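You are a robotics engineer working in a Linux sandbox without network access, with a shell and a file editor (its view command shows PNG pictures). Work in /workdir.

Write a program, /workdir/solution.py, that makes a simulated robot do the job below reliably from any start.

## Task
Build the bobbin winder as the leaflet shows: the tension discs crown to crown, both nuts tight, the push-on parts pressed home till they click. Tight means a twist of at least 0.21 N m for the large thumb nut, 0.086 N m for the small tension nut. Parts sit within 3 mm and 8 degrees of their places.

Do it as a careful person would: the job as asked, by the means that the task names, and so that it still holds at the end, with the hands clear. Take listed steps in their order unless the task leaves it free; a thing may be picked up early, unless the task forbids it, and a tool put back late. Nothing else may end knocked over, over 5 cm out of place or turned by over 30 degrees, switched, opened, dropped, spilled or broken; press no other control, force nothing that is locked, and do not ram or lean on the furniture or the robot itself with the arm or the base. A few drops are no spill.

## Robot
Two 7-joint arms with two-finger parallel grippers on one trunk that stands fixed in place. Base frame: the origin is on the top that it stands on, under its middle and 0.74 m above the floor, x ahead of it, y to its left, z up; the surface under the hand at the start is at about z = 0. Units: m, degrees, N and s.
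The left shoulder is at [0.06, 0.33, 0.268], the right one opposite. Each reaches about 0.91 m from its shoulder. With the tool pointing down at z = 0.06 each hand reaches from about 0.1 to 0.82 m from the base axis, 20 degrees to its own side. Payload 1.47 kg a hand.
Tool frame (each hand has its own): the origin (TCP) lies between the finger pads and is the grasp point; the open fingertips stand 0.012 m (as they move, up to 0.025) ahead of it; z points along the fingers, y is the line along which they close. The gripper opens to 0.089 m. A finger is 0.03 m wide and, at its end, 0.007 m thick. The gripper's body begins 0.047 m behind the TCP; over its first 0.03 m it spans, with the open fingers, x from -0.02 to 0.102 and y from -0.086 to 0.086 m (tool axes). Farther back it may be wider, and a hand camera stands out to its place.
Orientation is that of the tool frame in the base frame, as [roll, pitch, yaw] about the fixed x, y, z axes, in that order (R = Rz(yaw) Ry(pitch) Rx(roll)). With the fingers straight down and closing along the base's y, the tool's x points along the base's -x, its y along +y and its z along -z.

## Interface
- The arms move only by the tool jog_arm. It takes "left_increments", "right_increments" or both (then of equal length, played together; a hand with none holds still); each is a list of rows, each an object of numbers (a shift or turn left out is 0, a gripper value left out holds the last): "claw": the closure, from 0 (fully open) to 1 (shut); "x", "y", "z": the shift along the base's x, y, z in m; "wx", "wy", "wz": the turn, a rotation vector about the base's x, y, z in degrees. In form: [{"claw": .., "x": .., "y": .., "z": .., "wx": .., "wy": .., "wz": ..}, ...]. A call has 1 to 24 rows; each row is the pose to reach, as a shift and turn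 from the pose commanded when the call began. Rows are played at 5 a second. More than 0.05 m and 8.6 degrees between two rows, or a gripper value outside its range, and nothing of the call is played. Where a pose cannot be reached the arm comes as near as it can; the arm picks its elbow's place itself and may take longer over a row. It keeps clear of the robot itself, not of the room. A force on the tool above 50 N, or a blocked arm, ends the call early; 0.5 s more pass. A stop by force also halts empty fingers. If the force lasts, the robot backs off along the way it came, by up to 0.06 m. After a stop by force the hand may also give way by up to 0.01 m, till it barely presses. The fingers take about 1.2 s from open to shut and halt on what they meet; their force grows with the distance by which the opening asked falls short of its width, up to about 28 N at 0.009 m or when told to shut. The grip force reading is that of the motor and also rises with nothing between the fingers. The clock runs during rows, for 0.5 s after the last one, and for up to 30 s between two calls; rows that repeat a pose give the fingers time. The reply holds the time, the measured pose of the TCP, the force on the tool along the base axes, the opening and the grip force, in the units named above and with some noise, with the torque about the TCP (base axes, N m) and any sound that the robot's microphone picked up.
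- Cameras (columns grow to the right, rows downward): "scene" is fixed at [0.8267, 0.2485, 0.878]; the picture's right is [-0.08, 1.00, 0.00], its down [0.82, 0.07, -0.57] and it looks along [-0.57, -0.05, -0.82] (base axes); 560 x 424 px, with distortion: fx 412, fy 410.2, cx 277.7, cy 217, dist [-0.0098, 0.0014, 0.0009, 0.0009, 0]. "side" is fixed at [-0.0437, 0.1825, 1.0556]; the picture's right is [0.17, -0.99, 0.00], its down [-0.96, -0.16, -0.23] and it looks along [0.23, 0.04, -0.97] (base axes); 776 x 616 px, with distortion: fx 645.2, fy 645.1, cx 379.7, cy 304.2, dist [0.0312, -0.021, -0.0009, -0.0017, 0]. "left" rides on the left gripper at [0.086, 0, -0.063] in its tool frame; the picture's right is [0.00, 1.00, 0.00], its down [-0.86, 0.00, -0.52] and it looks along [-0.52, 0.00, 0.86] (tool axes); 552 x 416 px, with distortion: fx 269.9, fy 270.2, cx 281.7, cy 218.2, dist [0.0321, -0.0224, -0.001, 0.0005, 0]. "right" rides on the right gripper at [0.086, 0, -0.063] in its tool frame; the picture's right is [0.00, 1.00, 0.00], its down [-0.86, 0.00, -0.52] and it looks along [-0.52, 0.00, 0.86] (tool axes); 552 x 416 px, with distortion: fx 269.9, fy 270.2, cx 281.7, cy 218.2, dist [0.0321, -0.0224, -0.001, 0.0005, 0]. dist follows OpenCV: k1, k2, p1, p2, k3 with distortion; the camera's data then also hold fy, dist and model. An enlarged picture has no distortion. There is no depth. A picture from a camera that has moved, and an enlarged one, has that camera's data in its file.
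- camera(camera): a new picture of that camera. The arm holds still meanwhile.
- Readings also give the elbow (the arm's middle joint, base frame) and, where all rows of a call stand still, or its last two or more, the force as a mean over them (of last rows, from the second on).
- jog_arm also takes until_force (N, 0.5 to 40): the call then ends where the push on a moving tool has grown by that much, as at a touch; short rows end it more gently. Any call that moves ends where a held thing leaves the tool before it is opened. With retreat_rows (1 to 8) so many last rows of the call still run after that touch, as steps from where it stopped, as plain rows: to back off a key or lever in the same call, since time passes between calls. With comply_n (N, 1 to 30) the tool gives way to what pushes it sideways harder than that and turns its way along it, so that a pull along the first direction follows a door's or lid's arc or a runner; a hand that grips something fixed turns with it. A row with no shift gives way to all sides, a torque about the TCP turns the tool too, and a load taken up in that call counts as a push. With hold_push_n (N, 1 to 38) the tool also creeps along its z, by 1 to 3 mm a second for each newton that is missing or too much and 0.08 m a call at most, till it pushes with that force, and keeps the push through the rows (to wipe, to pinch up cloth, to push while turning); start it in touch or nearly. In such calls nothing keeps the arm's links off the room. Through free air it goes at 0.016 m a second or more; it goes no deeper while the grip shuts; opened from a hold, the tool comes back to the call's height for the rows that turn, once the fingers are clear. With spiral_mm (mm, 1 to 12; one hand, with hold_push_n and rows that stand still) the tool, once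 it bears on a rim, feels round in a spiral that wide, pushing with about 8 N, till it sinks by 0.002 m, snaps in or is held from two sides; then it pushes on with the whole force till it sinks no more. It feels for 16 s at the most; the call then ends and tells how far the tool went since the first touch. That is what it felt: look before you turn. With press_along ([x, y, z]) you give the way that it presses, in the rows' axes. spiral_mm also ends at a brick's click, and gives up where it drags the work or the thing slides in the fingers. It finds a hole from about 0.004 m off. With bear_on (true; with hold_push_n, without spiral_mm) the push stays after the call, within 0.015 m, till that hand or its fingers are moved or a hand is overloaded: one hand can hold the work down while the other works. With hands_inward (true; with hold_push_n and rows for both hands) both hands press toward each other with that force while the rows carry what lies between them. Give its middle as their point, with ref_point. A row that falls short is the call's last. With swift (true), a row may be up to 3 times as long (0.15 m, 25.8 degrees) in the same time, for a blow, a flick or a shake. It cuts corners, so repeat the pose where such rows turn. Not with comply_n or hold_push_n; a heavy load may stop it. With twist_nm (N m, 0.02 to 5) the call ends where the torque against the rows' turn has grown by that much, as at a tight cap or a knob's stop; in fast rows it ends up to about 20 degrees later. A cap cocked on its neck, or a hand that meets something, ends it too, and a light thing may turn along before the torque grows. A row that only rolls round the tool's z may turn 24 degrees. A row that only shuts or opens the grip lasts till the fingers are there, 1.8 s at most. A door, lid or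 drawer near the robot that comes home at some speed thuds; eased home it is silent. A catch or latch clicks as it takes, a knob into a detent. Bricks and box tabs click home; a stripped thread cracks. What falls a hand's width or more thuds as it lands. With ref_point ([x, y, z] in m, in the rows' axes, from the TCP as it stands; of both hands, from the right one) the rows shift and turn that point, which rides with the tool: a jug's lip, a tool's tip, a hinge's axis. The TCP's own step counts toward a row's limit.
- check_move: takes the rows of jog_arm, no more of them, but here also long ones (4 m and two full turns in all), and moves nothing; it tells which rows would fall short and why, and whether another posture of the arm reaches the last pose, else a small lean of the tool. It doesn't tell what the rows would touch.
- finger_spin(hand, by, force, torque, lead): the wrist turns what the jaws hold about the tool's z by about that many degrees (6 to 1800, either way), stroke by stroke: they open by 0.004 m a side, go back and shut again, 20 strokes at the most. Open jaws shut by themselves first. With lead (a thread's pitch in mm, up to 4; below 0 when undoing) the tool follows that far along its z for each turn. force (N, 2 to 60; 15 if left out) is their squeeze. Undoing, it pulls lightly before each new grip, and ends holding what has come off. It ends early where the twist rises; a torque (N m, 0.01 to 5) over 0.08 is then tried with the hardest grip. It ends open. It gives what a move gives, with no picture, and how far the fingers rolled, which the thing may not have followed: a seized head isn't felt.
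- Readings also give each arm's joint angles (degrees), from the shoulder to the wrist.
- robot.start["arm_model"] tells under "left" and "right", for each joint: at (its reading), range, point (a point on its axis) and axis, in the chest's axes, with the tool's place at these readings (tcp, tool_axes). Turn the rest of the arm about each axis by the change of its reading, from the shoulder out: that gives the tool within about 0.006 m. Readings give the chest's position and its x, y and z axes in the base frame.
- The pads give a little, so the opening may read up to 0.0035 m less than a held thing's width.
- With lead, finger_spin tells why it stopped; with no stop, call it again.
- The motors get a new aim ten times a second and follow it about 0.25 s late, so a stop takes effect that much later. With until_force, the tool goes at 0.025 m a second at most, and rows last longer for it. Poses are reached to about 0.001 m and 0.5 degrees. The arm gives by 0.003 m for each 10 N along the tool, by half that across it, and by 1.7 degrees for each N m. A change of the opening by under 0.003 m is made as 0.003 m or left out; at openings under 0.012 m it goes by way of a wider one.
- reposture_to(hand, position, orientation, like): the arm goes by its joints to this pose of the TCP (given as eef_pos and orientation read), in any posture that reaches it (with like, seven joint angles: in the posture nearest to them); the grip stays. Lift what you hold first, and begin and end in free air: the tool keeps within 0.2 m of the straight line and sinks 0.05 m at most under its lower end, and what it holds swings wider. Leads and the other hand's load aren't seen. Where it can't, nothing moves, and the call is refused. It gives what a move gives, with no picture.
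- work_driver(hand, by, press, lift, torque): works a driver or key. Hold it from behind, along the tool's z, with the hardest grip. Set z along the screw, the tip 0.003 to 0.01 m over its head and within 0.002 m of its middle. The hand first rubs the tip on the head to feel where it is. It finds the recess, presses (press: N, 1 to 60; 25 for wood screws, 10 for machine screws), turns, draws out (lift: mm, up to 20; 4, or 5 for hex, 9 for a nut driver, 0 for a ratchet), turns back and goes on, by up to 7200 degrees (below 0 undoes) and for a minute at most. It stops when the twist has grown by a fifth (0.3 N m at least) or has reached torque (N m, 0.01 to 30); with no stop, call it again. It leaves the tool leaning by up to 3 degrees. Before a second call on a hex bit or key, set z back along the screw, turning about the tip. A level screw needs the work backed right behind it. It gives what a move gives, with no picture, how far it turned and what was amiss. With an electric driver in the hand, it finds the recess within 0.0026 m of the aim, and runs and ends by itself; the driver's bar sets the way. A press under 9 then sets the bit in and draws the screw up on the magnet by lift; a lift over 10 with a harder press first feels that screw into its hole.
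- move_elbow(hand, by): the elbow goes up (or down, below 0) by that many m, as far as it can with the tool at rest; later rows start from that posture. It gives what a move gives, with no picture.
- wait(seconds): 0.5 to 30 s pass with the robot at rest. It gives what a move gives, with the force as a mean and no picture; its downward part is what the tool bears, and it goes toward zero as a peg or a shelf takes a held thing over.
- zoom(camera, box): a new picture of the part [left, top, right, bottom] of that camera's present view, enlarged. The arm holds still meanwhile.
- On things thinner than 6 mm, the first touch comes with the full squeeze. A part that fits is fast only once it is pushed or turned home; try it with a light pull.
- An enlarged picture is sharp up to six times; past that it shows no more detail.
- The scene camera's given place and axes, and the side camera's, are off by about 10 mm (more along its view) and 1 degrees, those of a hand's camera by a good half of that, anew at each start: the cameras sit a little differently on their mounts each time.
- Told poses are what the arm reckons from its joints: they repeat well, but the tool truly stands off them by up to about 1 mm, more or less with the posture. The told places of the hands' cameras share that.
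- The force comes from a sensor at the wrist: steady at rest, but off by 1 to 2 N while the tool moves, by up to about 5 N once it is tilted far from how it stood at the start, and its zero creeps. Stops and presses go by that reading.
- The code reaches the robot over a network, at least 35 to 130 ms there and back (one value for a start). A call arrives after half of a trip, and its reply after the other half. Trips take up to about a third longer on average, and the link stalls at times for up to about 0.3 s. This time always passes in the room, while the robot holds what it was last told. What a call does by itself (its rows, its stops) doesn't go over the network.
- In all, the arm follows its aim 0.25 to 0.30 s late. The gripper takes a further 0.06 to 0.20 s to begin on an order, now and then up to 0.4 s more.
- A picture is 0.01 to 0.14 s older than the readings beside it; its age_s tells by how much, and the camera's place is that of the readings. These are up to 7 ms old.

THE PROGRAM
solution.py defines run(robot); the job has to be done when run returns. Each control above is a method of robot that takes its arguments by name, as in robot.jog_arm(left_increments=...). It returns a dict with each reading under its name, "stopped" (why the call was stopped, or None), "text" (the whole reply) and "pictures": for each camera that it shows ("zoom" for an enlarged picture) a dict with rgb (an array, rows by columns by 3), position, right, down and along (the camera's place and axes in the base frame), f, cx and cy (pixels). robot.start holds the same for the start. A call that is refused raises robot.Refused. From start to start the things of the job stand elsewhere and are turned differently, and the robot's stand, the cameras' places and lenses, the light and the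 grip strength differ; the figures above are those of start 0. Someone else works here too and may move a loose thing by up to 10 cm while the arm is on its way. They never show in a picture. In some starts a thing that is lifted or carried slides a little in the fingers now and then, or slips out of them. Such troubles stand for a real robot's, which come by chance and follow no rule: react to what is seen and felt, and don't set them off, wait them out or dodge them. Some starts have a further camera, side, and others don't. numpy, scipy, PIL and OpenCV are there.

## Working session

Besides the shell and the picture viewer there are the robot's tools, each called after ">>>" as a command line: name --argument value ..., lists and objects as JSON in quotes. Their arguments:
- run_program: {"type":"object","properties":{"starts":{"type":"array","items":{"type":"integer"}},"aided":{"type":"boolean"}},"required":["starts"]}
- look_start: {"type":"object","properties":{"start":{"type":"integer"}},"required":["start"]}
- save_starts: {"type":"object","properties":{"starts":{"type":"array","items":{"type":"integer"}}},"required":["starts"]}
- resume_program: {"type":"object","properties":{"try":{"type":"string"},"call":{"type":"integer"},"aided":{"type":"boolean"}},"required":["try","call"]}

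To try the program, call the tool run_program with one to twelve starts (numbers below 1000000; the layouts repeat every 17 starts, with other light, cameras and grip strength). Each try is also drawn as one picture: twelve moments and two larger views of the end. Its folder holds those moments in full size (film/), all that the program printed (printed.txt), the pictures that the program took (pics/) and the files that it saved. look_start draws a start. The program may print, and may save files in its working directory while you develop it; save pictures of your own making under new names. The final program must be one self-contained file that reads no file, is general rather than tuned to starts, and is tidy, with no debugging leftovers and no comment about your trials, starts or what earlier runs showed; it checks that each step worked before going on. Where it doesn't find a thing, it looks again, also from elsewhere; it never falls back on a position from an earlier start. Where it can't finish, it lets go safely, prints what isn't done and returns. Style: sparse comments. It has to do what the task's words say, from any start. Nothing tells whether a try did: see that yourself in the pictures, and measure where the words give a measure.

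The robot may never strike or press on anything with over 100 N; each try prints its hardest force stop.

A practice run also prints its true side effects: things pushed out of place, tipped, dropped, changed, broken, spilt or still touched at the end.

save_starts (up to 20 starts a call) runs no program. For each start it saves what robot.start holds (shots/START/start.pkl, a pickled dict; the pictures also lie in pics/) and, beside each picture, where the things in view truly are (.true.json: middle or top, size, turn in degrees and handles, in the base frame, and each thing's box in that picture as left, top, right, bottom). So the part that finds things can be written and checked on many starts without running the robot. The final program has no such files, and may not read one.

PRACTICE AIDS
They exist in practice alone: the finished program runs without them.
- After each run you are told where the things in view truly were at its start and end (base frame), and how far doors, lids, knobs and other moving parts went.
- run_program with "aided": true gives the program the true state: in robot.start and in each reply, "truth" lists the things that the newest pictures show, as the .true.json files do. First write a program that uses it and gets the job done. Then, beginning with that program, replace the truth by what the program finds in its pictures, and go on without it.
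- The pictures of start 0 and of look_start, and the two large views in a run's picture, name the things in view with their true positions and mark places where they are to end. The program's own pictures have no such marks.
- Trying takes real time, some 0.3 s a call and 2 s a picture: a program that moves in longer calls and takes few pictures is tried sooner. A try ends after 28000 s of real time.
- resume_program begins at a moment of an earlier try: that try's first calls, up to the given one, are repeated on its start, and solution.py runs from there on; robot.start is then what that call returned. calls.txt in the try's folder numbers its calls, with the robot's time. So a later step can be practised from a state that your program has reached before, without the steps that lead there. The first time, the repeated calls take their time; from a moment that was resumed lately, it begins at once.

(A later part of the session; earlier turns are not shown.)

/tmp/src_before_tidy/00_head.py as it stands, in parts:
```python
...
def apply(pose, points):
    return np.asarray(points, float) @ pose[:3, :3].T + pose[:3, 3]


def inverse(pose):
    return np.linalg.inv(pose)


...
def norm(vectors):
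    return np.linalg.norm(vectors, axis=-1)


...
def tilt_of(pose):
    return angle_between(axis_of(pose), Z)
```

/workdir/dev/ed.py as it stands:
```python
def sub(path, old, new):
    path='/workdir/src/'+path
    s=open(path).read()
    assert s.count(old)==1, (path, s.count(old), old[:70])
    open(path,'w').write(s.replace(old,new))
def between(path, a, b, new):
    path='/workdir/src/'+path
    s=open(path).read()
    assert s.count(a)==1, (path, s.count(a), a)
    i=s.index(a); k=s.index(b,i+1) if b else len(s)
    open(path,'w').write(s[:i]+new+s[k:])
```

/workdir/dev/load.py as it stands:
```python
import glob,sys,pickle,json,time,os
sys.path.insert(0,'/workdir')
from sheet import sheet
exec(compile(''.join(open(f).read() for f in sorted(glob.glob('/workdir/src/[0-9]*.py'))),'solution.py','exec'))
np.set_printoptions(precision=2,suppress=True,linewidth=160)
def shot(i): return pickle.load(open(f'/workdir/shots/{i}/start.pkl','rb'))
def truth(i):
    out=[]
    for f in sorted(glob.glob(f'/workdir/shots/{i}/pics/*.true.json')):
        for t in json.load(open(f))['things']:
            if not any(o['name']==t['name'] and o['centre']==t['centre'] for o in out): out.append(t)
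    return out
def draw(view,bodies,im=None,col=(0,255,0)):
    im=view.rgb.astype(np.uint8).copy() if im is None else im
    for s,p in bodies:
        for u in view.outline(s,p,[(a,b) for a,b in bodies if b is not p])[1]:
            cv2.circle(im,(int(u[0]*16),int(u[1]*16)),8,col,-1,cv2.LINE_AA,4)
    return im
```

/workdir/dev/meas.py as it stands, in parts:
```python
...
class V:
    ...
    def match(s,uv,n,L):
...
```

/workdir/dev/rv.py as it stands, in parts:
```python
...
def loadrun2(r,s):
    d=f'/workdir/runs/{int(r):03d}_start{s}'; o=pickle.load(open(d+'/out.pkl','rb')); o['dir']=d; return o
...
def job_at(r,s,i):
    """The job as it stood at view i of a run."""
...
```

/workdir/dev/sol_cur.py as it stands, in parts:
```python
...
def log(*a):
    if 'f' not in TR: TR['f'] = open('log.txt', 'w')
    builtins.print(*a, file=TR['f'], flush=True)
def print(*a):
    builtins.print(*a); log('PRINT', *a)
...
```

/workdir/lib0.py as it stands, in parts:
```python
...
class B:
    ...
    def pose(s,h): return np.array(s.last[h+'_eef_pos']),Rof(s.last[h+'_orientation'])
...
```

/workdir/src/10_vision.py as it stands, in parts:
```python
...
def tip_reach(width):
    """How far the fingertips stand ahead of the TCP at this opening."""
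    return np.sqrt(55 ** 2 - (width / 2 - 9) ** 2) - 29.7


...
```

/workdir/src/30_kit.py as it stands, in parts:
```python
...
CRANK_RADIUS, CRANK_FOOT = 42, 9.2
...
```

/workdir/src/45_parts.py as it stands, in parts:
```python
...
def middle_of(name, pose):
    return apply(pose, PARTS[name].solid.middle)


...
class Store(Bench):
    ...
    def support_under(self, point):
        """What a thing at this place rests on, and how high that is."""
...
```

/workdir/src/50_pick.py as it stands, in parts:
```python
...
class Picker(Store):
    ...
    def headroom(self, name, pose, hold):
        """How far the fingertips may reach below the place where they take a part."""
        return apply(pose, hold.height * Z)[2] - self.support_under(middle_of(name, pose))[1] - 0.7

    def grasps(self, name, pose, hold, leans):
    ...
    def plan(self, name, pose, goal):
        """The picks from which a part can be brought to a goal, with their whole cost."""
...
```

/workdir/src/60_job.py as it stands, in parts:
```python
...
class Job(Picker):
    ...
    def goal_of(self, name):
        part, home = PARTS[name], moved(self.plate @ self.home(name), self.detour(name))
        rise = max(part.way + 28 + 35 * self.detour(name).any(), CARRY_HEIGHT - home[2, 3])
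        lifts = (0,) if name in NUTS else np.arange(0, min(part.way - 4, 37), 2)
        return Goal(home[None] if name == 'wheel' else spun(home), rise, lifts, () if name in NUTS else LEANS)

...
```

>>> run_program --starts '[107,108,109,110,111,112,113,114,115,116,117,118]'

```text
start 107: the program ran to its end; ended at 1563 s after 945 calls; force stops 0; side effects: none; picture: runs/058_start107/film.png
truly, at the start (base frame, m): axle bush middle [0.309, 0.042, 0.012], turned 23.0 degrees; drive wheel middle [0.6, 0.196, 0.013], turned 27.0 degrees; flat washer middle [0.099, -0.014, 0.021], turned -135.0 degrees; bobbin spindle middle [0.442, 0.272, 0.018], turned 64.0 degrees; steel bobbin middle [0.351, 0.018, 0.006], turned 87.0 degrees; tension disc middle [0.06, -0.053, 0.022], turned -135.0 degrees; tension disc middle [0.021, -0.092, 0.022], turned -135.0 degrees; tension spring middle [0.116, -0.1, 0.019], turned -142.0 degrees; felt pad middle [0.138, -0.053, 0.022], turned -135.0 degrees; mint thread spool middle [0.153, -0.204, 0.028], turned 37.0 degrees; large thumb nut middle [0.143, 0.116, 0.008], turned -144.0 degrees; crank knob middle [0.192, 0.329, 0.01], turned 162.0 degrees; rubber tyre middle [0.06, -0.131, 0.024], turned -135.0 degrees; small tension nut middle [0.354, 0.302, 0.006], turned 72.0 degrees; guide post middle [-0.047, -0.106, 0.007], turned -49.0 degrees; spool pin middle [0.177, -0.092, 0.047], turned -135.0 degrees
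truly, at the end (base frame, m): axle bush middle [0.307, 0.145, 0.03], turned 40.0 degrees; drive wheel middle [0.307, 0.145, 0.031], turned -136.0 degrees; flat washer middle [0.307, 0.145, 0.043], turned -140.0 degrees; bobbin spindle middle [0.259, 0.096, 0.034], turned 47.0 degrees; steel bobbin middle [0.259, 0.096, 0.044], turned 75.0 degrees; tension disc middle [0.198, 0.081, 0.026], turned -131.0 degrees; tension disc middle [0.199, 0.081, 0.03], turned -137.0 degrees; tension spring middle [0.198, 0.082, 0.039], turned -155.0 degrees; felt pad middle [0.193, 0.013, 0.022], turned -131.0 degrees; mint thread spool middle [0.192, 0.013, 0.052], turned 83.0 degrees; large thumb nut middle [0.308, 0.145, 0.052], turned -161.0 degrees; crank knob middle [0.278, 0.115, 0.045], turned -40.0 degrees; rubber tyre middle [0.259, 0.096, 0.022], turned -64.0 degrees; small tension nut middle [0.199, 0.081, 0.052], turned -15.0 degrees; guide post middle [0.246, 0.034, 0.025], turned 172.0 degrees; spool pin middle [0.192, 0.013, 0.047], turned -80.0 degrees
Mishap: the knob slipped out of the fingers.
The bobbin winder is built: tyre clicked, large nut tight at 0.38 N m, knob clicked, small nut tight at 0.13 N m, guide post clicked, spool pin clicked, stopper clicked
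t 1563.0 cpu 205

start 108: the program ran to its end; ended at 1322 s after 847 calls; force stops 0; side effects: none; picture: runs/058_start108/film.png
truly, at the start (base frame, m): axle bush middle [0.399, 0.599, 0.012], turned -72.0 degrees; drive wheel middle [0.414, 0.416, 0.013], turned 57.0 degrees; flat washer middle [0.28, 0.01, 0.021], turned -90.0 degrees; bobbin spindle middle [0.45, 0.199, 0.018], turned -92.0 degrees; steel bobbin middle [0.226, 0.256, 0.006], turned 124.0 degrees; tension disc middle [0.28, -0.045, 0.022], turned -90.0 degrees; tension disc middle [0.28, -0.1, 0.022], turned -90.0 degrees; tension spring middle [0.341, -0.062, 0.019], turned -98.0 degrees; felt pad middle [0.335, 0.01, 0.022], turned -90.0 degrees; mint thread spool middle [0.131, 0.095, 0.028], turned 139.0 degrees; large thumb nut middle [0.198, 0.176, 0.008], turned -39.0 degrees; crank knob middle [0.263, 0.376, 0.01], turned -100.0 degrees; rubber tyre middle [0.335, -0.1, 0.024], turned -90.0 degrees; small tension nut middle [0.255, 0.488, 0.006], turned -124.0 degrees; guide post middle [0.213, 0.12, 0.007], turned 79.0 degrees; spool pin middle [0.39, 0.01, 0.047], turned -90.0 degrees
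truly, at the end (base frame, m): axle bush middle [0.315, 0.27, 0.03], turned -154.0 degrees; drive wheel middle [0.314, 0.27, 0.032], turned -89.0 degrees; flat washer middle [0.315, 0.27, 0.043], turned -82.0 degrees; bobbin spindle middle [0.315, 0.201, 0.034], turned -117.0 degrees; steel bobbin middle [0.315, 0.201, 0.044], turned 115.0 degrees; tension disc middle [0.283, 0.149, 0.026], turned -51.0 degrees; tension disc middle [0.283, 0.148, 0.03], turned -58.0 degrees; tension spring middle [0.282, 0.148, 0.039], turned -57.0 degrees; felt pad middle [0.327, 0.095, 0.022], turned -97.0 degrees; mint thread spool middle [0.326, 0.096, 0.052], turned 141.0 degrees; large thumb nut middle [0.315, 0.27, 0.052], turned 0.0 degrees; crank knob middle [0.315, 0.228, 0.044], turned -90.0 degrees; rubber tyre middle [0.315, 0.201, 0.022], turned -101.0 degrees; small tension nut middle [0.283, 0.148, 0.052], turned 66.0 degrees; guide post middle [0.35, 0.148, 0.025], turned -83.0 degrees; spool pin middle [0.326, 0.096, 0.047], turned -68.0 degrees
The bobbin winder is built: tyre clicked, large nut tight at 0.41 N m, knob clicked, small nut tight at 0.14 N m, guide post clicked, spool pin clicked, stopper clicked
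t 1322.0 cpu 149

start 109: the program ran to its end; ended at 1328 s after 845 calls; force stops 0; side effects: none; picture: runs/058_start109/film.png
truly, at the start (base frame, m): axle bush middle [0.403, 0.252, 0.012], turned -151.0 degrees; drive wheel middle [0.463, 0.122, 0.013], turned -131.0 degrees; flat washer middle [0.099, -0.014, 0.021], turned -135.0 degrees; bobbin spindle middle [0.529, 0.236, 0.018], turned -18.0 degrees; steel bobbin middle [0.253, 0.343, 0.006], turned 60.0 degrees; tension disc middle [0.06, -0.053, 0.022], turned -135.0 degrees; tension disc middle [0.021, -0.092, 0.022], turned -135.0 degrees; tension spring middle [0.104, -0.115, 0.019], turned -135.0 degrees; felt pad middle [0.138, -0.053, 0.022], turned -135.0 degrees; mint thread spool middle [0.36, 0.02, 0.028], turned -54.0 degrees; large thumb nut middle [0.173, 0.192, 0.008], turned -120.0 degrees; crank knob middle [0.32, 0.408, 0.01], turned -179.0 degrees; rubber tyre middle [0.06, -0.131, 0.024], turned -135.0 degrees; small tension nut middle [0.249, 0.28, 0.006], turned 141.0 degrees; guide post middle [0.017, 0.124, 0.007], turned -21.0 degrees; spool pin middle [0.177, -0.092, 0.047], turned -135.0 degrees
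truly, at the end (base frame, m): axle bush middle [0.307, 0.145, 0.03], turned -175.0 degrees; drive wheel middle [0.308, 0.145, 0.032], turned -136.0 degrees; flat washer middle [0.308, 0.145, 0.043], turned -139.0 degrees; bobbin spindle middle [0.259, 0.096, 0.034], turned -22.0 degrees; steel bobbin middle [0.258, 0.096, 0.044], turned 9.0 degrees; tension disc middle [0.199, 0.081, 0.026], turned -132.0 degrees; tension disc middle [0.199, 0.081, 0.03], turned -146.0 degrees; tension spring middle [0.198, 0.081, 0.039], turned -142.0 degrees; felt pad middle [0.193, 0.013, 0.022], turned -158.0 degrees; mint thread spool middle [0.193, 0.013, 0.052], turned -41.0 degrees; large thumb nut middle [0.308, 0.145, 0.052], turned -139.0 degrees; crank knob middle [0.277, 0.115, 0.044], turned -119.0 degrees; rubber tyre middle [0.259, 0.096, 0.022], turned -125.0 degrees; small tension nut middle [0.199, 0.081, 0.052], turned 38.0 degrees; guide post middle [0.246, 0.034, 0.025], turned 132.0 degrees; spool pin middle [0.192, 0.013, 0.047], turned -113.0 degrees
The bobbin winder is built: tyre clicked, large nut tight at 0.42 N m, knob clicked, small nut tight at 0.15 N m, guide post clicked, spool pin clicked, stopper clicked
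t 1327.5 cpu 124

start 110: the program ran to its end; ended at 1325 s after 847 calls; force stops 0; side effects: none; picture: runs/058_start110/film.png
truly, at the start (base frame, m): axle bush middle [0.162, 0.15, 0.012], turned -30.0 degrees; drive wheel middle [0.662, 0.242, 0.013], turned -125.0 degrees; flat washer middle [0.156, 0.049, 0.018], turned -134.0 degrees; bobbin spindle middle [0.309, 0.502, 0.018], turned -151.0 degrees; steel bobbin middle [0.479, 0.18, 0.006], turned 171.0 degrees; tension disc middle [0.131, 0.018, 0.022], turned -135.0 degrees; tension disc middle [0.092, -0.021, 0.022], turned -135.0 degrees; tension spring middle [0.15, -0.02, 0.019], turned -130.0 degrees; felt pad middle [0.209, 0.018, 0.022], turned -135.0 degrees; mint thread spool middle [0.374, 0.003, 0.028], turned -133.0 degrees; large thumb nut middle [0.55, 0.336, 0.008], turned 55.0 degrees; crank knob middle [0.481, 0.365, 0.01], turned 17.0 degrees; rubber tyre middle [0.131, -0.06, 0.024], turned -135.0 degrees; small tension nut middle [0.519, 0.219, 0.006], turned -43.0 degrees; guide post middle [0.316, 0.021, 0.007], turned -90.0 degrees; spool pin middle [0.247, -0.021, 0.047], turned -135.0 degrees
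truly, at the end (base frame, m): axle bush middle [0.379, 0.215, 0.03], turned -74.0 degrees; drive wheel middle [0.379, 0.215, 0.032], turned -133.0 degrees; flat washer middle [0.378, 0.215, 0.043], turned -71.0 degrees; bobbin spindle middle [0.329, 0.167, 0.034], turned 101.0 degrees; steel bobbin middle [0.329, 0.167, 0.044], turned -176.0 degrees; tension disc middle [0.269, 0.152, 0.026], turned -111.0 degrees; tension disc middle [0.27, 0.152, 0.03], turned 175.0 degrees; tension spring middle [0.269, 0.153, 0.039], turned -105.0 degrees; felt pad middle [0.263, 0.084, 0.022], turned -102.0 degrees; mint thread spool middle [0.263, 0.084, 0.052], turned -148.0 degrees; large thumb nut middle [0.378, 0.216, 0.052], turned 4.0 degrees; crank knob middle [0.349, 0.184, 0.044], turned 47.0 degrees; rubber tyre middle [0.329, 0.167, 0.022], turned -111.0 degrees; small tension nut middle [0.269, 0.152, 0.052], turned -145.0 degrees; guide post middle [0.317, 0.105, 0.025], turned -3.0 degrees; spool pin middle [0.263, 0.083, 0.047], turned -131.0 degrees
The bobbin winder is built: tyre clicked, large nut tight at 0.34 N m, knob clicked, small nut tight at 0.19 N m, guide post clicked, spool pin clicked, stopper clicked
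t 1325.0 cpu 110

start 111: the program ran to its end; ended at 1324 s after 878 calls; force stops 0; side effects: none; picture: runs/058_start111/film.png
truly, at the start (base frame, m): axle bush middle [0.499, 0.138, 0.012], turned 92.0 degrees; drive wheel middle [0.534, 0.547, 0.013], turned -149.0 degrees; flat washer middle [0.17, 0.057, 0.021], turned -135.0 degrees; bobbin spindle middle [0.297, 0.318, 0.018], turned 26.0 degrees; steel bobbin middle [0.486, 0.095, 0.006], turned -131.0 degrees; tension disc middle [0.131, 0.018, 0.022], turned -135.0 degrees; tension disc middle [0.092, -0.021, 0.022], turned -135.0 degrees; tension spring middle [0.175, -0.032, 0.019], turned -121.0 degrees; felt pad middle [0.209, 0.018, 0.022], turned -135.0 degrees; mint thread spool middle [0.104, -0.134, 0.028], turned -97.0 degrees; large thumb nut middle [0.309, 0.455, 0.008], turned 19.0 degrees; crank knob middle [0.195, 0.224, 0.01], turned 122.0 degrees; rubber tyre middle [0.131, -0.06, 0.024], turned -135.0 degrees; small tension nut middle [0.484, 0.289, 0.006], turned -86.0 degrees; guide post middle [0.333, 0.047, 0.007], turned 174.0 degrees; spool pin middle [0.247, -0.021, 0.047], turned -135.0 degrees
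truly, at the end (base frame, m): axle bush middle [0.378, 0.216, 0.03], turned 124.0 degrees; drive wheel middle [0.378, 0.216, 0.031], turned -134.0 degrees; flat washer middle [0.379, 0.216, 0.043], turned -117.0 degrees; bobbin spindle middle [0.329, 0.167, 0.034], turned -17.0 degrees; steel bobbin middle [0.329, 0.167, 0.044], turned -157.0 degrees; tension disc middle [0.269, 0.152, 0.026], turned -108.0 degrees; tension disc middle [0.269, 0.152, 0.03], turned -139.0 degrees; tension spring middle [0.269, 0.151, 0.039], turned 37.0 degrees; felt pad middle [0.263, 0.084, 0.022], turned -119.0 degrees; mint thread spool middle [0.263, 0.084, 0.052], turned -94.0 degrees; large thumb nut middle [0.378, 0.216, 0.052], turned -13.0 degrees; crank knob middle [0.348, 0.186, 0.044], turned -150.0 degrees; rubber tyre middle [0.329, 0.167, 0.022], turned -46.0 degrees; small tension nut middle [0.269, 0.152, 0.052], turned -40.0 degrees; guide post middle [0.317, 0.105, 0.025], turned -3.0 degrees; spool pin middle [0.263, 0.084, 0.047], turned -135.0 degrees
The bobbin winder is built: tyre clicked, large nut tight at 0.41 N m, knob clicked, small nut tight at 0.13 N m, guide post clicked, spool pin clicked, stopper clicked
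t 1324.1 cpu 176

start 112: the program ran to its end; ended at 1412 s after 958 calls; force stops 0; side effects: none; picture: runs/058_start112/film.png
truly, at the start (base frame, m): axle bush middle [0.166, 0.522, 0.012], turned -34.0 degrees; drive wheel middle [0.3, 0.392, 0.013], turned 81.0 degrees; flat washer middle [0.23, 0.01, 0.021], turned -90.0 degrees; bobbin spindle middle [0.358, 0.212, 0.018], turned -67.0 degrees; steel bobbin middle [0.143, 0.248, 0.006], turned -29.0 degrees; tension disc middle [0.23, -0.045, 0.022], turned -90.0 degrees; tension disc middle [0.23, -0.1, 0.022], turned -90.0 degrees; tension spring middle [0.319, -0.037, 0.019], turned -73.0 degrees; felt pad middle [0.285, 0.01, 0.022], turned -90.0 degrees; mint thread spool middle [0.064, 0.145, 0.028], turned 70.0 degrees; large thumb nut middle [0.163, 0.451, 0.008], turned -128.0 degrees; crank knob middle [0.232, 0.512, 0.01], turned 39.0 degrees; rubber tyre middle [0.285, -0.1, 0.024], turned -90.0 degrees; small tension nut middle [0.407, 0.487, 0.006], turned 125.0 degrees; guide post middle [0.523, -0.007, 0.007], turned 158.0 degrees; spool pin middle [0.34, 0.01, 0.047], turned -90.0 degrees
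truly, at the end (base frame, m): axle bush middle [0.265, 0.27, 0.03], turned -34.0 degrees; drive wheel middle [0.265, 0.27, 0.031], turned -88.0 degrees; flat washer middle [0.265, 0.27, 0.043], turned -44.0 degrees; bobbin spindle middle [0.265, 0.201, 0.034], turned -71.0 degrees; steel bobbin middle [0.265, 0.201, 0.044], turned -41.0 degrees; tension disc middle [0.233, 0.148, 0.026], turned -38.0 degrees; tension disc middle [0.233, 0.148, 0.03], turned -92.0 degrees; tension spring middle [0.233, 0.148, 0.039], turned -22.0 degrees; felt pad middle [0.277, 0.095, 0.022], turned -91.0 degrees; mint thread spool middle [0.277, 0.095, 0.052], turned 36.0 degrees; large thumb nut middle [0.265, 0.27, 0.052], turned 3.0 degrees; crank knob middle [0.266, 0.227, 0.044], turned -40.0 degrees; rubber tyre middle [0.265, 0.201, 0.022], turned -115.0 degrees; small tension nut middle [0.233, 0.148, 0.052], turned -56.0 degrees; guide post middle [0.3, 0.148, 0.025], turned 46.0 degrees; spool pin middle [0.277, 0.095, 0.047], turned -102.0 degrees
The bobbin winder is built: tyre clicked, large nut tight at 0.33 N m, knob clicked, small nut tight at 0.18 N m, guide post clicked, spool pin clicked, stopper clicked
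t 1411.7 cpu 201

start 113: the program ran to its end; ended at 1267 s after 822 calls; force stops 0; side effects: none; picture: runs/058_start113/film.png
truly, at the start (base frame, m): axle bush middle [0.308, 0.417, 0.012], turned 93.0 degrees; drive wheel middle [0.386, 0.307, 0.013], turned -142.0 degrees; flat washer middle [0.23, 0.01, 0.021], turned -90.0 degrees; bobbin spindle middle [0.394, 0.116, 0.018], turned 39.0 degrees; steel bobbin middle [0.348, 0.421, 0.006], turned -44.0 degrees; tension disc middle [0.23, -0.045, 0.022], turned -90.0 degrees; tension disc middle [0.23, -0.1, 0.022], turned -90.0 degrees; tension spring middle [0.273, -0.044, 0.019], turned -92.0 degrees; felt pad middle [0.285, 0.01, 0.022], turned -90.0 degrees; mint thread spool middle [0.139, -0.133, 0.028], turned 146.0 degrees; crank knob middle [0.089, 0.21, 0.01], turned 57.0 degrees; rubber tyre middle [0.319, -0.101, 0.016], turned -91.0 degrees; small tension nut middle [0.205, 0.371, 0.006], turned 54.0 degrees; guide post middle [0.17, 0.169, 0.007], turned 56.0 degrees; spool pin middle [0.34, 0.01, 0.047], turned -90.0 degrees; spool stopper middle [0.334, -0.054, 0.019], turned -83.0 degrees
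truly, at the end (base frame, m): axle bush middle [0.265, 0.27, 0.03], turned 17.0 degrees; drive wheel middle [0.264, 0.269, 0.031], turned -90.0 degrees; flat washer middle [0.264, 0.27, 0.043], turned -33.0 degrees; bobbin spindle middle [0.265, 0.201, 0.034], turned 20.0 degrees; steel bobbin middle [0.264, 0.201, 0.044], turned -126.0 degrees; tension disc middle [0.233, 0.148, 0.026], turned -54.0 degrees; tension disc middle [0.233, 0.148, 0.03], turned -109.0 degrees; tension spring middle [0.233, 0.149, 0.039], turned -132.0 degrees; felt pad middle [0.277, 0.095, 0.022], turned -87.0 degrees; mint thread spool middle [0.277, 0.096, 0.052], turned 154.0 degrees; large thumb nut middle [0.265, 0.27, 0.052], turned 58.0 degrees; crank knob middle [0.264, 0.227, 0.044], turned -88.0 degrees; rubber tyre middle [0.265, 0.201, 0.022], turned -17.0 degrees; small tension nut middle [0.233, 0.148, 0.052], turned 35.0 degrees; guide post middle [0.3, 0.148, 0.025], turned -11.0 degrees; spool pin middle [0.277, 0.095, 0.047], turned -82.0 degrees
The bobbin winder is built: tyre clicked, large nut tight at 0.45 N m, knob clicked, small nut tight at 0.13 N m, guide post clicked, spool pin clicked, stopper clicked
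t 1266.8 cpu 132

start 114: the program ran to its end; ended at 1191 s after 791 calls; force stops 0; side effects: none; picture: runs/058_start114/film.png
truly, at the start (base frame, m): axle bush middle [0.301, 0.418, 0.012], turned -139.0 degrees; drive wheel middle [0.422, 0.084, 0.013], turned -68.0 degrees; flat washer middle [0.17, 0.057, 0.021], turned -135.0 degrees; bobbin spindle middle [0.187, 0.191, 0.018], turned -11.0 degrees; steel bobbin middle [0.31, 0.25, 0.006], turned -14.0 degrees; tension disc middle [0.131, 0.018, 0.022], turned -135.0 degrees; tension disc middle [0.092, -0.021, 0.022], turned -135.0 degrees; tension spring middle [0.156, -0.023, 0.019], turned -145.0 degrees; felt pad middle [0.209, 0.018, 0.022], turned -135.0 degrees; mint thread spool middle [0.278, -0.078, 0.028], turned 154.0 degrees; large thumb nut middle [0.517, 0.303, 0.008], turned -140.0 degrees; crank knob middle [0.264, 0.273, 0.01], turned -94.0 degrees; rubber tyre middle [0.131, -0.06, 0.024], turned -135.0 degrees; small tension nut middle [0.576, 0.213, 0.006], turned 1.0 degrees; guide post middle [0.37, -0.026, 0.007], turned 121.0 degrees; spool pin middle [0.247, -0.021, 0.047], turned -135.0 degrees
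truly, at the end (base frame, m): axle bush middle [0.378, 0.216, 0.03], turned -153.0 degrees; drive wheel middle [0.378, 0.216, 0.032], turned -136.0 degrees; flat washer middle [0.378, 0.216, 0.043], turned -92.0 degrees; bobbin spindle middle [0.33, 0.167, 0.034], turned -31.0 degrees; steel bobbin middle [0.329, 0.167, 0.044], turned -27.0 degrees; tension disc middle [0.27, 0.152, 0.026], turned -108.0 degrees; tension disc middle [0.27, 0.152, 0.03], turned -177.0 degrees; tension spring middle [0.269, 0.151, 0.039], turned -137.0 degrees; felt pad middle [0.264, 0.083, 0.022], turned -110.0 degrees; mint thread spool middle [0.264, 0.083, 0.052], turned 168.0 degrees; large thumb nut middle [0.378, 0.216, 0.052], turned -156.0 degrees; crank knob middle [0.348, 0.186, 0.044], turned -129.0 degrees; rubber tyre middle [0.33, 0.167, 0.022], turned -49.0 degrees; small tension nut middle [0.269, 0.152, 0.052], turned -81.0 degrees; guide post middle [0.317, 0.105, 0.025], turned -90.0 degrees; spool pin middle [0.264, 0.083, 0.047], turned -107.0 degrees
The bobbin winder is built: tyre clicked, large nut tight at 0.47 N m, knob clicked, small nut tight at 0.13 N m, guide post clicked, spool pin clicked, stopper clicked
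t 1190.8 cpu 111

start 115: the program ran to its end; ended at 1570 s after 1081 calls; force stops 0; side effects: none; picture: runs/058_start115/film.png
truly, at the start (base frame, m): axle bush middle [0.358, 0.186, 0.012], turned -108.0 degrees; drive wheel middle [0.304, 0.4, 0.013], turned 160.0 degrees; flat washer middle [0.18, 0.01, 0.021], turned -90.0 degrees; bobbin spindle middle [0.339, 0.242, 0.018], turned 180.0 degrees; steel bobbin middle [0.303, 0.541, 0.006], turned 52.0 degrees; tension disc middle [0.18, -0.045, 0.022], turned -90.0 degrees; tension disc middle [0.18, -0.1, 0.022], turned -90.0 degrees; tension spring middle [0.275, -0.063, 0.019], turned -84.0 degrees; felt pad middle [0.235, 0.01, 0.022], turned -90.0 degrees; mint thread spool middle [0.324, 0.072, 0.028], turned -125.0 degrees; large thumb nut middle [0.108, 0.103, 0.008], turned -20.0 degrees; rubber tyre middle [0.235, -0.1, 0.024], turned -90.0 degrees; small tension nut middle [0.111, 0.186, 0.006], turned 59.0 degrees; guide post middle [0.38, 0.121, 0.007], turned -14.0 degrees; spool pin middle [0.29, 0.01, 0.047], turned -90.0 degrees; spool stopper middle [0.29, -0.1, 0.027], turned -90.0 degrees
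truly, at the end (base frame, m): axle bush middle [0.215, 0.27, 0.03], turned -79.0 degrees; drive wheel middle [0.215, 0.27, 0.031], turned -90.0 degrees; flat washer middle [0.215, 0.27, 0.043], turned -62.0 degrees; bobbin spindle middle [0.215, 0.201, 0.034], turned 147.0 degrees; steel bobbin middle [0.215, 0.201, 0.044], turned 52.0 degrees; tension disc middle [0.183, 0.148, 0.026], turned -55.0 degrees; tension disc middle [0.183, 0.148, 0.03], turned -74.0 degrees; tension spring middle [0.182, 0.148, 0.039], turned -62.0 degrees; felt pad middle [0.227, 0.095, 0.022], turned -92.0 degrees; mint thread spool middle [0.227, 0.094, 0.052], turned -103.0 degrees; large thumb nut middle [0.215, 0.27, 0.052], turned -76.0 degrees; crank knob middle [0.215, 0.228, 0.044], turned -90.0 degrees; rubber tyre middle [0.215, 0.201, 0.022], turned -77.0 degrees; small tension nut middle [0.183, 0.148, 0.052], turned 11.0 degrees; guide post middle [0.25, 0.148, 0.025], turned 158.0 degrees; spool pin middle [0.227, 0.095, 0.047], turned -71.0 degrees
Mishap: the bobbin is not where it was.
Mishap: the fingers missed the wheel.
Mishap: the fingers missed the wheel.
The bobbin winder is built: tyre clicked, large nut tight at 0.38 N m, knob clicked, small nut tight at 0.13 N m, guide post clicked, spool pin clicked, stopper clicked
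t 1570.3 cpu 268

start 116: the program ran to its end; ended at 1289 s after 871 calls; force stops 0; side effects: none; picture: runs/058_start116/film.png
truly, at the start (base frame, m): axle bush middle [0.542, 0.489, 0.012], turned 58.0 degrees; drive wheel middle [0.722, 0.265, 0.013], turned -159.0 degrees; flat washer middle [0.17, 0.057, 0.021], turned -135.0 degrees; bobbin spindle middle [0.582, 0.349, 0.018], turned -119.0 degrees; steel bobbin middle [0.439, 0.305, 0.006], turned 84.0 degrees; tension disc middle [0.131, 0.018, 0.022], turned -135.0 degrees; tension disc middle [0.092, -0.021, 0.022], turned -135.0 degrees; tension spring middle [0.162, -0.008, 0.019], turned -130.0 degrees; felt pad middle [0.209, 0.018, 0.022], turned -135.0 degrees; mint thread spool middle [0.143, -0.194, 0.028], turned 89.0 degrees; large thumb nut middle [0.241, 0.218, 0.008], turned 16.0 degrees; crank knob middle [0.536, 0.278, 0.01], turned -76.0 degrees; rubber tyre middle [0.131, -0.06, 0.024], turned -135.0 degrees; small tension nut middle [0.329, 0.451, 0.006], turned 25.0 degrees; guide post middle [0.323, 0.025, 0.007], turned -134.0 degrees; spool pin middle [0.247, -0.021, 0.047], turned -135.0 degrees
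truly, at the end (base frame, m): axle bush middle [0.378, 0.216, 0.03], turned 18.0 degrees; drive wheel middle [0.378, 0.215, 0.031], turned -138.0 degrees; flat washer middle [0.379, 0.216, 0.043], turned -46.0 degrees; bobbin spindle middle [0.329, 0.167, 0.034], turned -174.0 degrees; steel bobbin middle [0.329, 0.167, 0.044], turned 59.0 degrees; tension disc middle [0.269, 0.152, 0.026], turned -116.0 degrees; tension disc middle [0.27, 0.152, 0.03], turned -127.0 degrees; tension spring middle [0.27, 0.152, 0.039], turned -71.0 degrees; felt pad middle [0.263, 0.083, 0.022], turned -121.0 degrees; mint thread spool middle [0.263, 0.084, 0.052], turned 77.0 degrees; large thumb nut middle [0.378, 0.216, 0.052], turned -14.0 degrees; crank knob middle [0.347, 0.187, 0.044], turned 42.0 degrees; rubber tyre middle [0.329, 0.167, 0.022], turned -53.0 degrees; small tension nut middle [0.269, 0.152, 0.052], turned 88.0 degrees; guide post middle [0.317, 0.105, 0.025], turned -90.0 degrees; spool pin middle [0.263, 0.084, 0.047], turned -129.0 degrees
The bobbin winder is built: tyre clicked, large nut tight at 0.48 N m, knob clicked, small nut tight at 0.15 N m, guide post clicked, spool pin clicked, stopper clicked
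t 1288.6 cpu 114

start 117: the program ran to its end; ended at 1293 s after 821 calls; force stops 0; side effects: none; picture: runs/058_start117/film.png
truly, at the start (base frame, m): axle bush middle [0.477, 0.108, 0.012], turned -117.0 degrees; drive wheel middle [0.552, 0.252, 0.013], turned -154.0 degrees; flat washer middle [0.169, 0.056, 0.021], turned -138.0 degrees; bobbin spindle middle [0.178, 0.173, 0.018], turned -25.0 degrees; steel bobbin middle [0.327, 0.32, 0.006], turned 128.0 degrees; tension disc middle [0.131, 0.018, 0.022], turned -135.0 degrees; tension disc middle [0.092, -0.021, 0.022], turned -135.0 degrees; tension spring middle [0.149, -0.024, 0.019], turned -142.0 degrees; felt pad middle [0.209, 0.018, 0.022], turned -135.0 degrees; mint thread spool middle [0.284, -0.133, 0.028], turned -49.0 degrees; large thumb nut middle [0.374, 0.339, 0.008], turned -50.0 degrees; crank knob middle [0.221, 0.307, 0.01], turned -102.0 degrees; rubber tyre middle [0.131, -0.06, 0.024], turned -135.0 degrees; small tension nut middle [0.597, 0.415, 0.006], turned -4.0 degrees; guide post middle [0.45, 0.132, 0.007], turned -125.0 degrees; spool pin middle [0.247, -0.021, 0.047], turned -135.0 degrees
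truly, at the end (base frame, m): axle bush middle [0.378, 0.216, 0.03], turned -88.0 degrees; drive wheel middle [0.378, 0.216, 0.032], turned -135.0 degrees; flat washer middle [0.379, 0.215, 0.043], turned -42.0 degrees; bobbin spindle middle [0.329, 0.167, 0.034], turned -116.0 degrees; steel bobbin middle [0.329, 0.167, 0.044], turned 111.0 degrees; tension disc middle [0.27, 0.152, 0.026], turned -108.0 degrees; tension disc middle [0.27, 0.152, 0.03], turned -124.0 degrees; tension spring middle [0.27, 0.152, 0.039], turned -76.0 degrees; felt pad middle [0.263, 0.084, 0.022], turned -116.0 degrees; mint thread spool middle [0.264, 0.083, 0.052], turned -64.0 degrees; large thumb nut middle [0.378, 0.216, 0.052], turned -39.0 degrees; crank knob middle [0.348, 0.186, 0.044], turned 45.0 degrees; rubber tyre middle [0.329, 0.167, 0.022], turned -142.0 degrees; small tension nut middle [0.269, 0.152, 0.052], turned 51.0 degrees; guide post middle [0.317, 0.105, 0.025], turned 12.0 degrees; spool pin middle [0.263, 0.083, 0.047], turned -132.0 degrees
Mishap: the spindle slipped out of the fingers.
Mishap: the spindle is not in its place.
The bobbin winder is built: tyre clicked, large nut tight at 0.31 N m, knob clicked, small nut tight at 0.13 N m, guide post clicked, spool pin clicked, stopper clicked
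t 1292.5 cpu 106

start 118: the program ran to its end; ended at 1359 s after 889 calls; force stops 0; side effects: none; picture: runs/058_start118/film.png
truly, at the start (base frame, m): axle bush middle [0.485, 0.296, 0.012], turned 95.0 degrees; drive wheel middle [0.555, 0.202, 0.013], turned -128.0 degrees; flat washer middle [0.17, 0.057, 0.021], turned -135.0 degrees; bobbin spindle middle [0.46, 0.344, 0.018], turned 123.0 degrees; steel bobbin middle [0.545, 0.338, 0.006], turned -126.0 degrees; tension disc middle [0.131, 0.018, 0.022], turned -135.0 degrees; tension disc middle [0.092, -0.021, 0.022], turned -135.0 degrees; tension spring middle [0.163, -0.033, 0.019], turned -129.0 degrees; felt pad middle [0.209, 0.018, 0.022], turned -135.0 degrees; mint thread spool middle [0.454, 0.065, 0.028], turned -2.0 degrees; large thumb nut middle [0.681, 0.33, 0.008], turned 74.0 degrees; crank knob middle [0.258, 0.284, 0.01], turned 97.0 degrees; rubber tyre middle [0.131, -0.06, 0.024], turned -135.0 degrees; small tension nut middle [0.311, 0.307, 0.006], turned 153.0 degrees; guide post middle [0.373, 0.098, 0.007], turned 17.0 degrees; spool pin middle [0.247, -0.021, 0.047], turned -135.0 degrees
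truly, at the end (base frame, m): axle bush middle [0.378, 0.216, 0.03], turned 65.0 degrees; drive wheel middle [0.378, 0.216, 0.031], turned -137.0 degrees; flat washer middle [0.379, 0.216, 0.043], turned -55.0 degrees; bobbin spindle middle [0.33, 0.167, 0.034], turned 79.0 degrees; steel bobbin middle [0.329, 0.167, 0.044], turned -138.0 degrees; tension disc middle [0.269, 0.152, 0.026], turned -110.0 degrees; tension disc middle [0.269, 0.152, 0.03], turned -134.0 degrees; tension spring middle [0.269, 0.153, 0.039], turned -81.0 degrees; felt pad middle [0.263, 0.083, 0.022], turned -117.0 degrees; mint thread spool middle [0.263, 0.084, 0.052], turned -28.0 degrees; large thumb nut middle [0.378, 0.216, 0.052], turned 4.0 degrees; crank knob middle [0.348, 0.186, 0.044], turned 42.0 degrees; rubber tyre middle [0.33, 0.167, 0.022], turned -42.0 degrees; small tension nut middle [0.269, 0.152, 0.052], turned -62.0 degrees; guide post middle [0.317, 0.105, 0.025], turned -127.0 degrees; spool pin middle [0.263, 0.084, 0.047], turned -117.0 degrees
The bobbin winder is built: tyre clicked, large nut tight at 0.40 N m, knob clicked, small nut tight at 0.13 N m, guide post clicked, spool pin clicked, stopper clicked
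t 1359.3 cpu 151
```

```bash
cd /workdir; python3 dev/summ.py 058 | cut -c1-250; awk '/===== wheel/{f=1} /===== washer/{f=0} f' runs/058_start115/log.txt | grep -v "seen .* \[\]" | grep "seen\|PICK\|until_force\|claw=1\|MISHAP\|REARR" | cut -c1-220 | head -34
```

```text
107 tyre:E0P1 knob:E0P1 guide p:E1 spool p:E1 stopper:E1 | {'large nut': [(0.38, 0.2)], 'small nut': [(0.13, 1.9)]} | {'wheel': (1.7, 0.2, 0.89), 'spring': (1.2, 1.0, 0.63), 'stopper': (1.9, 0.3, 0.84)} | tilt 2.1 bare 0.86 capped 53.72 angle -0.6 | 
108 tyre:E1 knob:E0P1 guide p:E1 spool p:E1 stopper:E1 | {'large nut': [(0.41, -0.2)], 'small nut': [(0.14, -0.4)]} | {'large nut': (-1.6, 1.0, 0.8), 'stopper': (1.6, 0.8, 0.84)} | tilt 2.4 bare -8.49 capped 64.72 angle 1.5 | ['press wheel 1.16', 'RE
109 tyre:E1 knob:E0P1 guide p:E1 spool p:E1 stopper:E1 | {'large nut': [(0.42, -0.3)], 'small nut': [(0.15, 0.8)]} | {'large nut': (-1.4, 1.0, 0.8)} | tilt 2.1 bare 8.57 capped 56.42 angle -0.8 | ['press wheel 1.05']
110 tyre:E0P1 knob:E0P1 guide p:E1 spool p:E1 stopper:E1 | {'large nut': [(0.34, -0.5)], 'small nut': [(0.19, 0.8)]} | {'large nut': (-1.5, 1.6, 0.77), 'spool pin': (1.2, 2.5, 0.82), 'felt': (1.5, 0.7, 0.95), 'spool': (1.3, 0.4, 0.91)} | tilt 2.3 bar
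111 tyre:E0P1 knob:E0P1 guide p:E1 spool p:E1 stopper:E1 | {'large nut': [(0.41, -4.1)], 'small nut': [(0.13, -1.2)]} | {'wheel': (1.5, 0.5, 0.91), 'large nut': (-1.8, 0.4, 0.77), 'spring': (1.3, 1.9, 0.74), 'stopper': (1.4, 0.5, 0.87)} | tilt 2.1 ba
112 tyre:E0P1 knob:E0P1 guide p:E1 spool p:E1 stopper:E1 | {'large nut': [(0.33, 0.7)], 'small nut': [(0.18, 2.4)]} | {} | tilt 2.0 bare -4.30 capped 49.19 angle 1.8 | ['press wheel 1.05', 'REARRANGE large nut', 'REARRANGE knob ->']
113 tyre:E1 knob:E0P1 guide p:E1 spool p:E1 stopper:E1 | {'large nut': [(0.45, -1.8)], 'small nut': [(0.13, 1.8)]} | {'stopper': (1.4, 0.5, 0.88)} | tilt 2.1 bare -0.01 capped 69.76 angle 0.3 | ['REARRANGE guide post']
114 tyre:E1 knob:E0P1 guide p:E1 spool p:E1 stopper:E1 | {'large nut': [(0.47, -0.8)], 'small nut': [(0.13, 0.2)]} | {'large nut': (-1.3, 1.0, 0.85), 'stopper': (1.6, 0.6, 0.88)} | tilt 2.3 bare 0.23 capped 57.31 angle -0.5 | []
115 tyre:E0P1 knob:E1 guide p:E1 spool p:E1 stopper:E1 | {'large nut': [(0.38, 0.9)], 'small nut': [(0.13, 3.5)]} | {'large nut': (-1.4, 0.6, 0.87), 'upper disc': (-1.3, 2.1, 0.81)} | tilt 1.6 bare 8.97 capped 46.51 angle 0.4 | ['press wheel 1.25', '
116 tyre:E0P1 knob:E1 guide p:E1 spool p:E1 stopper:E1 | {'large nut': [(0.48, -0.1)], 'small nut': [(0.15, 1.3)]} | {'large nut': (-1.6, 1.3, 0.76), 'stopper': (1.7, 0.8, 0.86)} | tilt 2.1 bare -1.23 capped 65.12 angle -2.0 | ['press wheel 1.16']
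117 tyre:E0P1 knob:E0P1 guide p:E1 spool p:E1 stopper:E1 | {'large nut': [(0.31, -1.0)], 'small nut': [(0.13, 0.5)]} | {'large nut': (-1.4, 1.4, 0.8)} | tilt 2.3 bare -1.77 capped 55.68 angle -0.1 | []
118 tyre:E0P1 knob:E0P1 guide p:E1 spool p:E1 stopper:E1 | {'large nut': [(0.4, -1.5)], 'small nut': [(0.13, 0.9)]} | {'wheel': (1.2, 0.2, 0.86)} | tilt 1.9 bare -5.24 capped 49.25 angle -1.9 | ['press wheel 1.15', 'REARRANGE guide post']
   seen [304. 400.   6.] [('wheel', 743, np.float64(0.86), 0, [303.0, 400.6, 5.5])]
PICK wheel left cost 3.6 lean 26 off [-1.35  0.44  0.02] [  0.01   0.01 -49.94] grip [10.18 -0.   34.63]
   seen [303. 401.   6.] [('wheel', 764, np.float64(0.88), 0, [303.3, 400.9, 5.5])]
PICK wheel left cost 4.5 lean 26 off [ 0.32  0.27 -0.  ] [-0.   -0.    0.43] grip [10.18 -0.   34.63]
  [463.9] jog_arm left_increments:6r:z=-20.36 until_force:4 -> [304.8 395.   38.5] w42.8 F [ 0.7 -0.2  0.2]   | 
  [465.0] jog_arm left_increments:3r:z=-3.00 until_force:3 -> [304.9 395.   37.9] w43.2 F [ 0.5 -0.3  1.7]  stopped in row 3 (left hand): the force on the tool changed by as much as was asked; the c | 
MISHAP 465.8 the fingers missed the wheel
   seen [308. 408.   8.] [('wheel', 846, np.float64(0.96), 0, [303.5, 400.6, 5.5])]
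   seen [303. 401.   6.] [('wheel', 747, np.float64(0.87), 0, [303.1, 400.8, 5.5])]
PICK wheel left cost 4.5 lean 12 off [-0.36  0.21  0.01] [  0.01   0.   -44.52] grip [ 3.53  0.   35.98]
   seen [303. 401.   6.] [('wheel', 780, np.float64(0.89), 0, [303.4, 400.7, 5.5])]
PICK wheel left cost 4.7 lean 26 off [ 0.28 -0.08 -0.01] [-0.01 -0.    0.55] grip [10.18  0.   34.63]
  [524.1] jog_arm left_increments:6r:z=-20.35 until_force:4 -> [303.5 394.7  38.8] w43.2 F [ 0.9 -0.4  0.4]   | 
  [525.4] jog_arm left_increments:3r:z=-3.00 until_force:3 -> [303.7 394.7  37.6] w43.2 F [ 1.1 -0.2  0.8]  stopped in row 3 (left hand): the force on the tool changed by as much as was asked; the c | 
MISHAP 526.2 the fingers missed the wheel
   seen [308. 407.   8.] [('wheel', 843, np.float64(0.96), 0, [303.3, 400.4, 5.5])]
   seen [303. 400.   6.] [('wheel', 726, np.float64(0.85), 0, [303.1, 400.7, 5.5])]
PICK wheel left cost 4.7 lean 26 off [-0.21  0.37  0.01] [  0.01   0.01 -75.31] grip [16.45  0.   34.63]
   seen [303. 401.   6.] [('wheel', 784, np.float64(0.9), 0, [303.4, 400.9, 5.5])]
PICK wheel left cost 5.9 lean 20 off [ 0.23  0.21 -0.  ] [-0.01 -0.   -0.02] grip [14.81 -0.   35.33]
  [571.0] jog_arm left_increments:5r:z=-17.28 until_force:4 -> [304.5 402.7  41.5] w42.3 F [ 0.9 -0.4  0.4]   | 
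  [572.2] jog_arm left_increments:3r:z=-3.00 until_force:3 -> [304.7 402.5  38.8] w42.3 F [ 0.9 -0.4  0.5]   | 
  [574.0] jog_arm left_increments:3r:claw=1.00 -> [304.7 402.5  38.4] w32.0 F [ 1.5 -0.2  0.2]   | 
  [586.9] jog_arm left_increments:5r:x=-0.29 y=0.47 z=-22.60 wx=-0.01 wy=-0.01 wz=0.15 until_force:6 -> [212.5 271.2  85.8] w32.0 F [ 0.1  0.2 -2.9]   | 
```

```bash
cd /workdir; python3 - <<'EOF'
import glob,re,collections
T=collections.defaultdict(list); M=collections.Counter(); N=0
for d in sorted(glob.glob('runs/0*_start*/log.txt')):
    r=int(d[5:8])
    if r not in (24,29,31,34,35,38,43,44,52,54,57,58): continue
    N+=1; last=None; s=int(d.split('start')[1].split('/')[0])
    for l in open(d):
        m=re.match(r'PICK wheel \w+ cost (\S+) lean (\d+).*grip \[\s*(\S+)',l)
        if m: last=(int(m[2]),round(abs(float(m[3]))))
        if l.startswith('GRIP wheel rest') and last: T[last].append(f'{s%17}'); last=None
        if 'MISHAP' in l and 'missed the wheel' in l and last: T[last].append(f'{s%17}X'); last=None
        m=re.match(r'(?:PRINT )?MISHAP \S+ (.*)',l)
        if m: M[re.sub(r'(bush|spindle|tyre|bobbin|wheel|washer|large nut|knob|lower disc|upper disc|spring|small nut|guide post|spool pin|felt|spool|stopper)','X',m[1].strip())]+=1
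print(N)
for k,v in sorted(T.items()): print(k,' '.join(v))
print(M.most_common())
EOF
```

```text
76
(0, 0) 0X 0 2 5 7 8 9 10 12 16 1 3 4 6 11 14 15 4 4 4 4 4 4 4 0 11 14 15 16 3 5 6 7 8 9 3 10 11 12 14 15 16 0 2 3 4 4 4 6 11 12 14 15 16 0 2 3 4 6 7 7 16 10 11 5 6 7 8 9 10 11 12 14 15 16
(6, 0) 4
(20, 15) 13 13
(26, 10) 13X 13X 13X 13X 13X
(35, 19) 13 13 13
[('the X is out of reach', 68), ('the fingers missed the X', 29), ('the X is not where it was', 21), ('the X slipped out of the fingers', 19), ('the X would not go on', 18), ('no hand gets over the X', 15), ('the X is not in its place', 6), ('the X cannot be put on as it was held', 6), ('the X could not be measured', 1), ('the arm met something', 1)]
```

```bash
cd /workdir; cat > /tmp/t.py <<'EOF'
from rv import *
for r,s in ((58,115),(52,81),(52,89),(58,107),(58,116)):
    o=loadrun2(r,s); i=next(i for i,e in enumerate(o['views']) if e['tag']=='wheel' and e['fn']=='inspect' and 'wheel' in e['loose'] and norm(e['point']-middle_of('wheel',e['loose']['wheel']))<5)
    o,j,h=job_at(r,s,i); j.fast={}
    P=sorted(j.plan('wheel',j.loose['wheel'].pose,j.goal_of('wheel')),key=lambda p:p.cost)[:3]
    def d(p):
        g=inverse(p.pose)@p.tag[0]; c=apply(g,17*Z); low=apply(p.pose,[(x,0,tip_reach(32)) for x in (-15,15)])[:,2].min()
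        return f"{p.hand.side} {p.cost:.1f} lean {180-tilt_of(p.pose):.0f} aside {c[0]:.1f} depth {tip_reach(32)-c[2]:.1f} low {low:.1f}"
    print(s,' | '.join(map(d,P)))
EOF
cd dev; export OMP_NUM_THREADS=1; PYTHONPATH=.:$PYTHONPATH python3 /tmp/t.py; cat > /tmp/e.py <<'EOF'
from ed import *
sub('50_pick.py', """        return apply(pose, hold.height * Z)[2] - self.support_under(middle_of(name, pose))[1] - 0.7
""", """        floor = self.support_under(middle_of(name, pose))[1] + CRANK_FOOT * (name == 'wheel' and pose[2, 2] > 0.9)
        return apply(pose, hold.height * Z)[2] - floor - 0.7
""")
EOF
PYTHONPATH=. python3 /tmp/e.py; echo after; PYTHONPATH=.:$PYTHONPATH python3 /tmp/t.py
```

```text
115 left 3.5 lean 26 aside 2.7 depth 5.5 low 6.7 | left 3.7 lean 26 aside 2.7 depth 5.5 low 6.7 | left 3.8 lean 26 aside 2.7 depth 5.5 low 6.7
81 left 5.4 lean 20 aside 9.0 depth 5.5 low 9.8 | left 5.5 lean 20 aside 9.0 depth 5.5 low 9.8 | left 5.7 lean 20 aside 9.0 depth 5.5 low 9.8
89 right 10.1 lean 0 aside 0.0 depth 5.5 low 11.5 | right 11.1 lean 0 aside 0.0 depth 5.5 low 11.5 | right 11.6 lean 0 aside -0.0 depth 5.5 low 11.5
107 left 2.1 lean 0 aside -0.0 depth 5.5 low 11.5 | left 2.1 lean 0 aside -0.0 depth 5.5 low 11.5 | left 2.1 lean 0 aside 0.0 depth 5.5 low 11.5
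116 left 3.1 lean 0 aside -0.0 depth 5.5 low 11.5 | left 3.2 lean 0 aside 0.0 depth 5.5 low 11.5 | left 3.2 lean 0 aside -0.0 depth 5.5 low 11.5
after
115 left 4.3 lean 20 aside 4.6 depth 3.8 low 9.9 | left 4.4 lean 20 aside 4.6 depth 3.8 low 9.9 | left 4.4 lean 12 aside -0.0 depth 4.1 low 9.9
81 left 5.0 lean 12 aside -0.0 depth 4.1 low 9.9 | left 5.0 lean 20 aside 4.6 depth 3.8 low 9.9 | left 5.1 lean 12 aside -0.0 depth 4.1 low 9.9
89 right 10.1 lean 0 aside 0.0 depth 5.5 low 11.5 | right 11.1 lean 0 aside 0.0 depth 5.5 low 11.5 | right 11.6 lean 0 aside -0.0 depth 5.5 low 11.5
107 left 2.1 lean 0 aside -0.0 depth 5.5 low 11.5 | left 2.1 lean 0 aside -0.0 depth 5.5 low 11.5 | left 2.1 lean 0 aside 0.0 depth 5.5 low 11.5
116 left 3.1 lean 0 aside -0.0 depth 5.5 low 11.5 | left 3.2 lean 0 aside 0.0 depth 5.5 low 11.5 | left 3.2 lean 0 aside -0.0 depth 5.5 low 11.5
```

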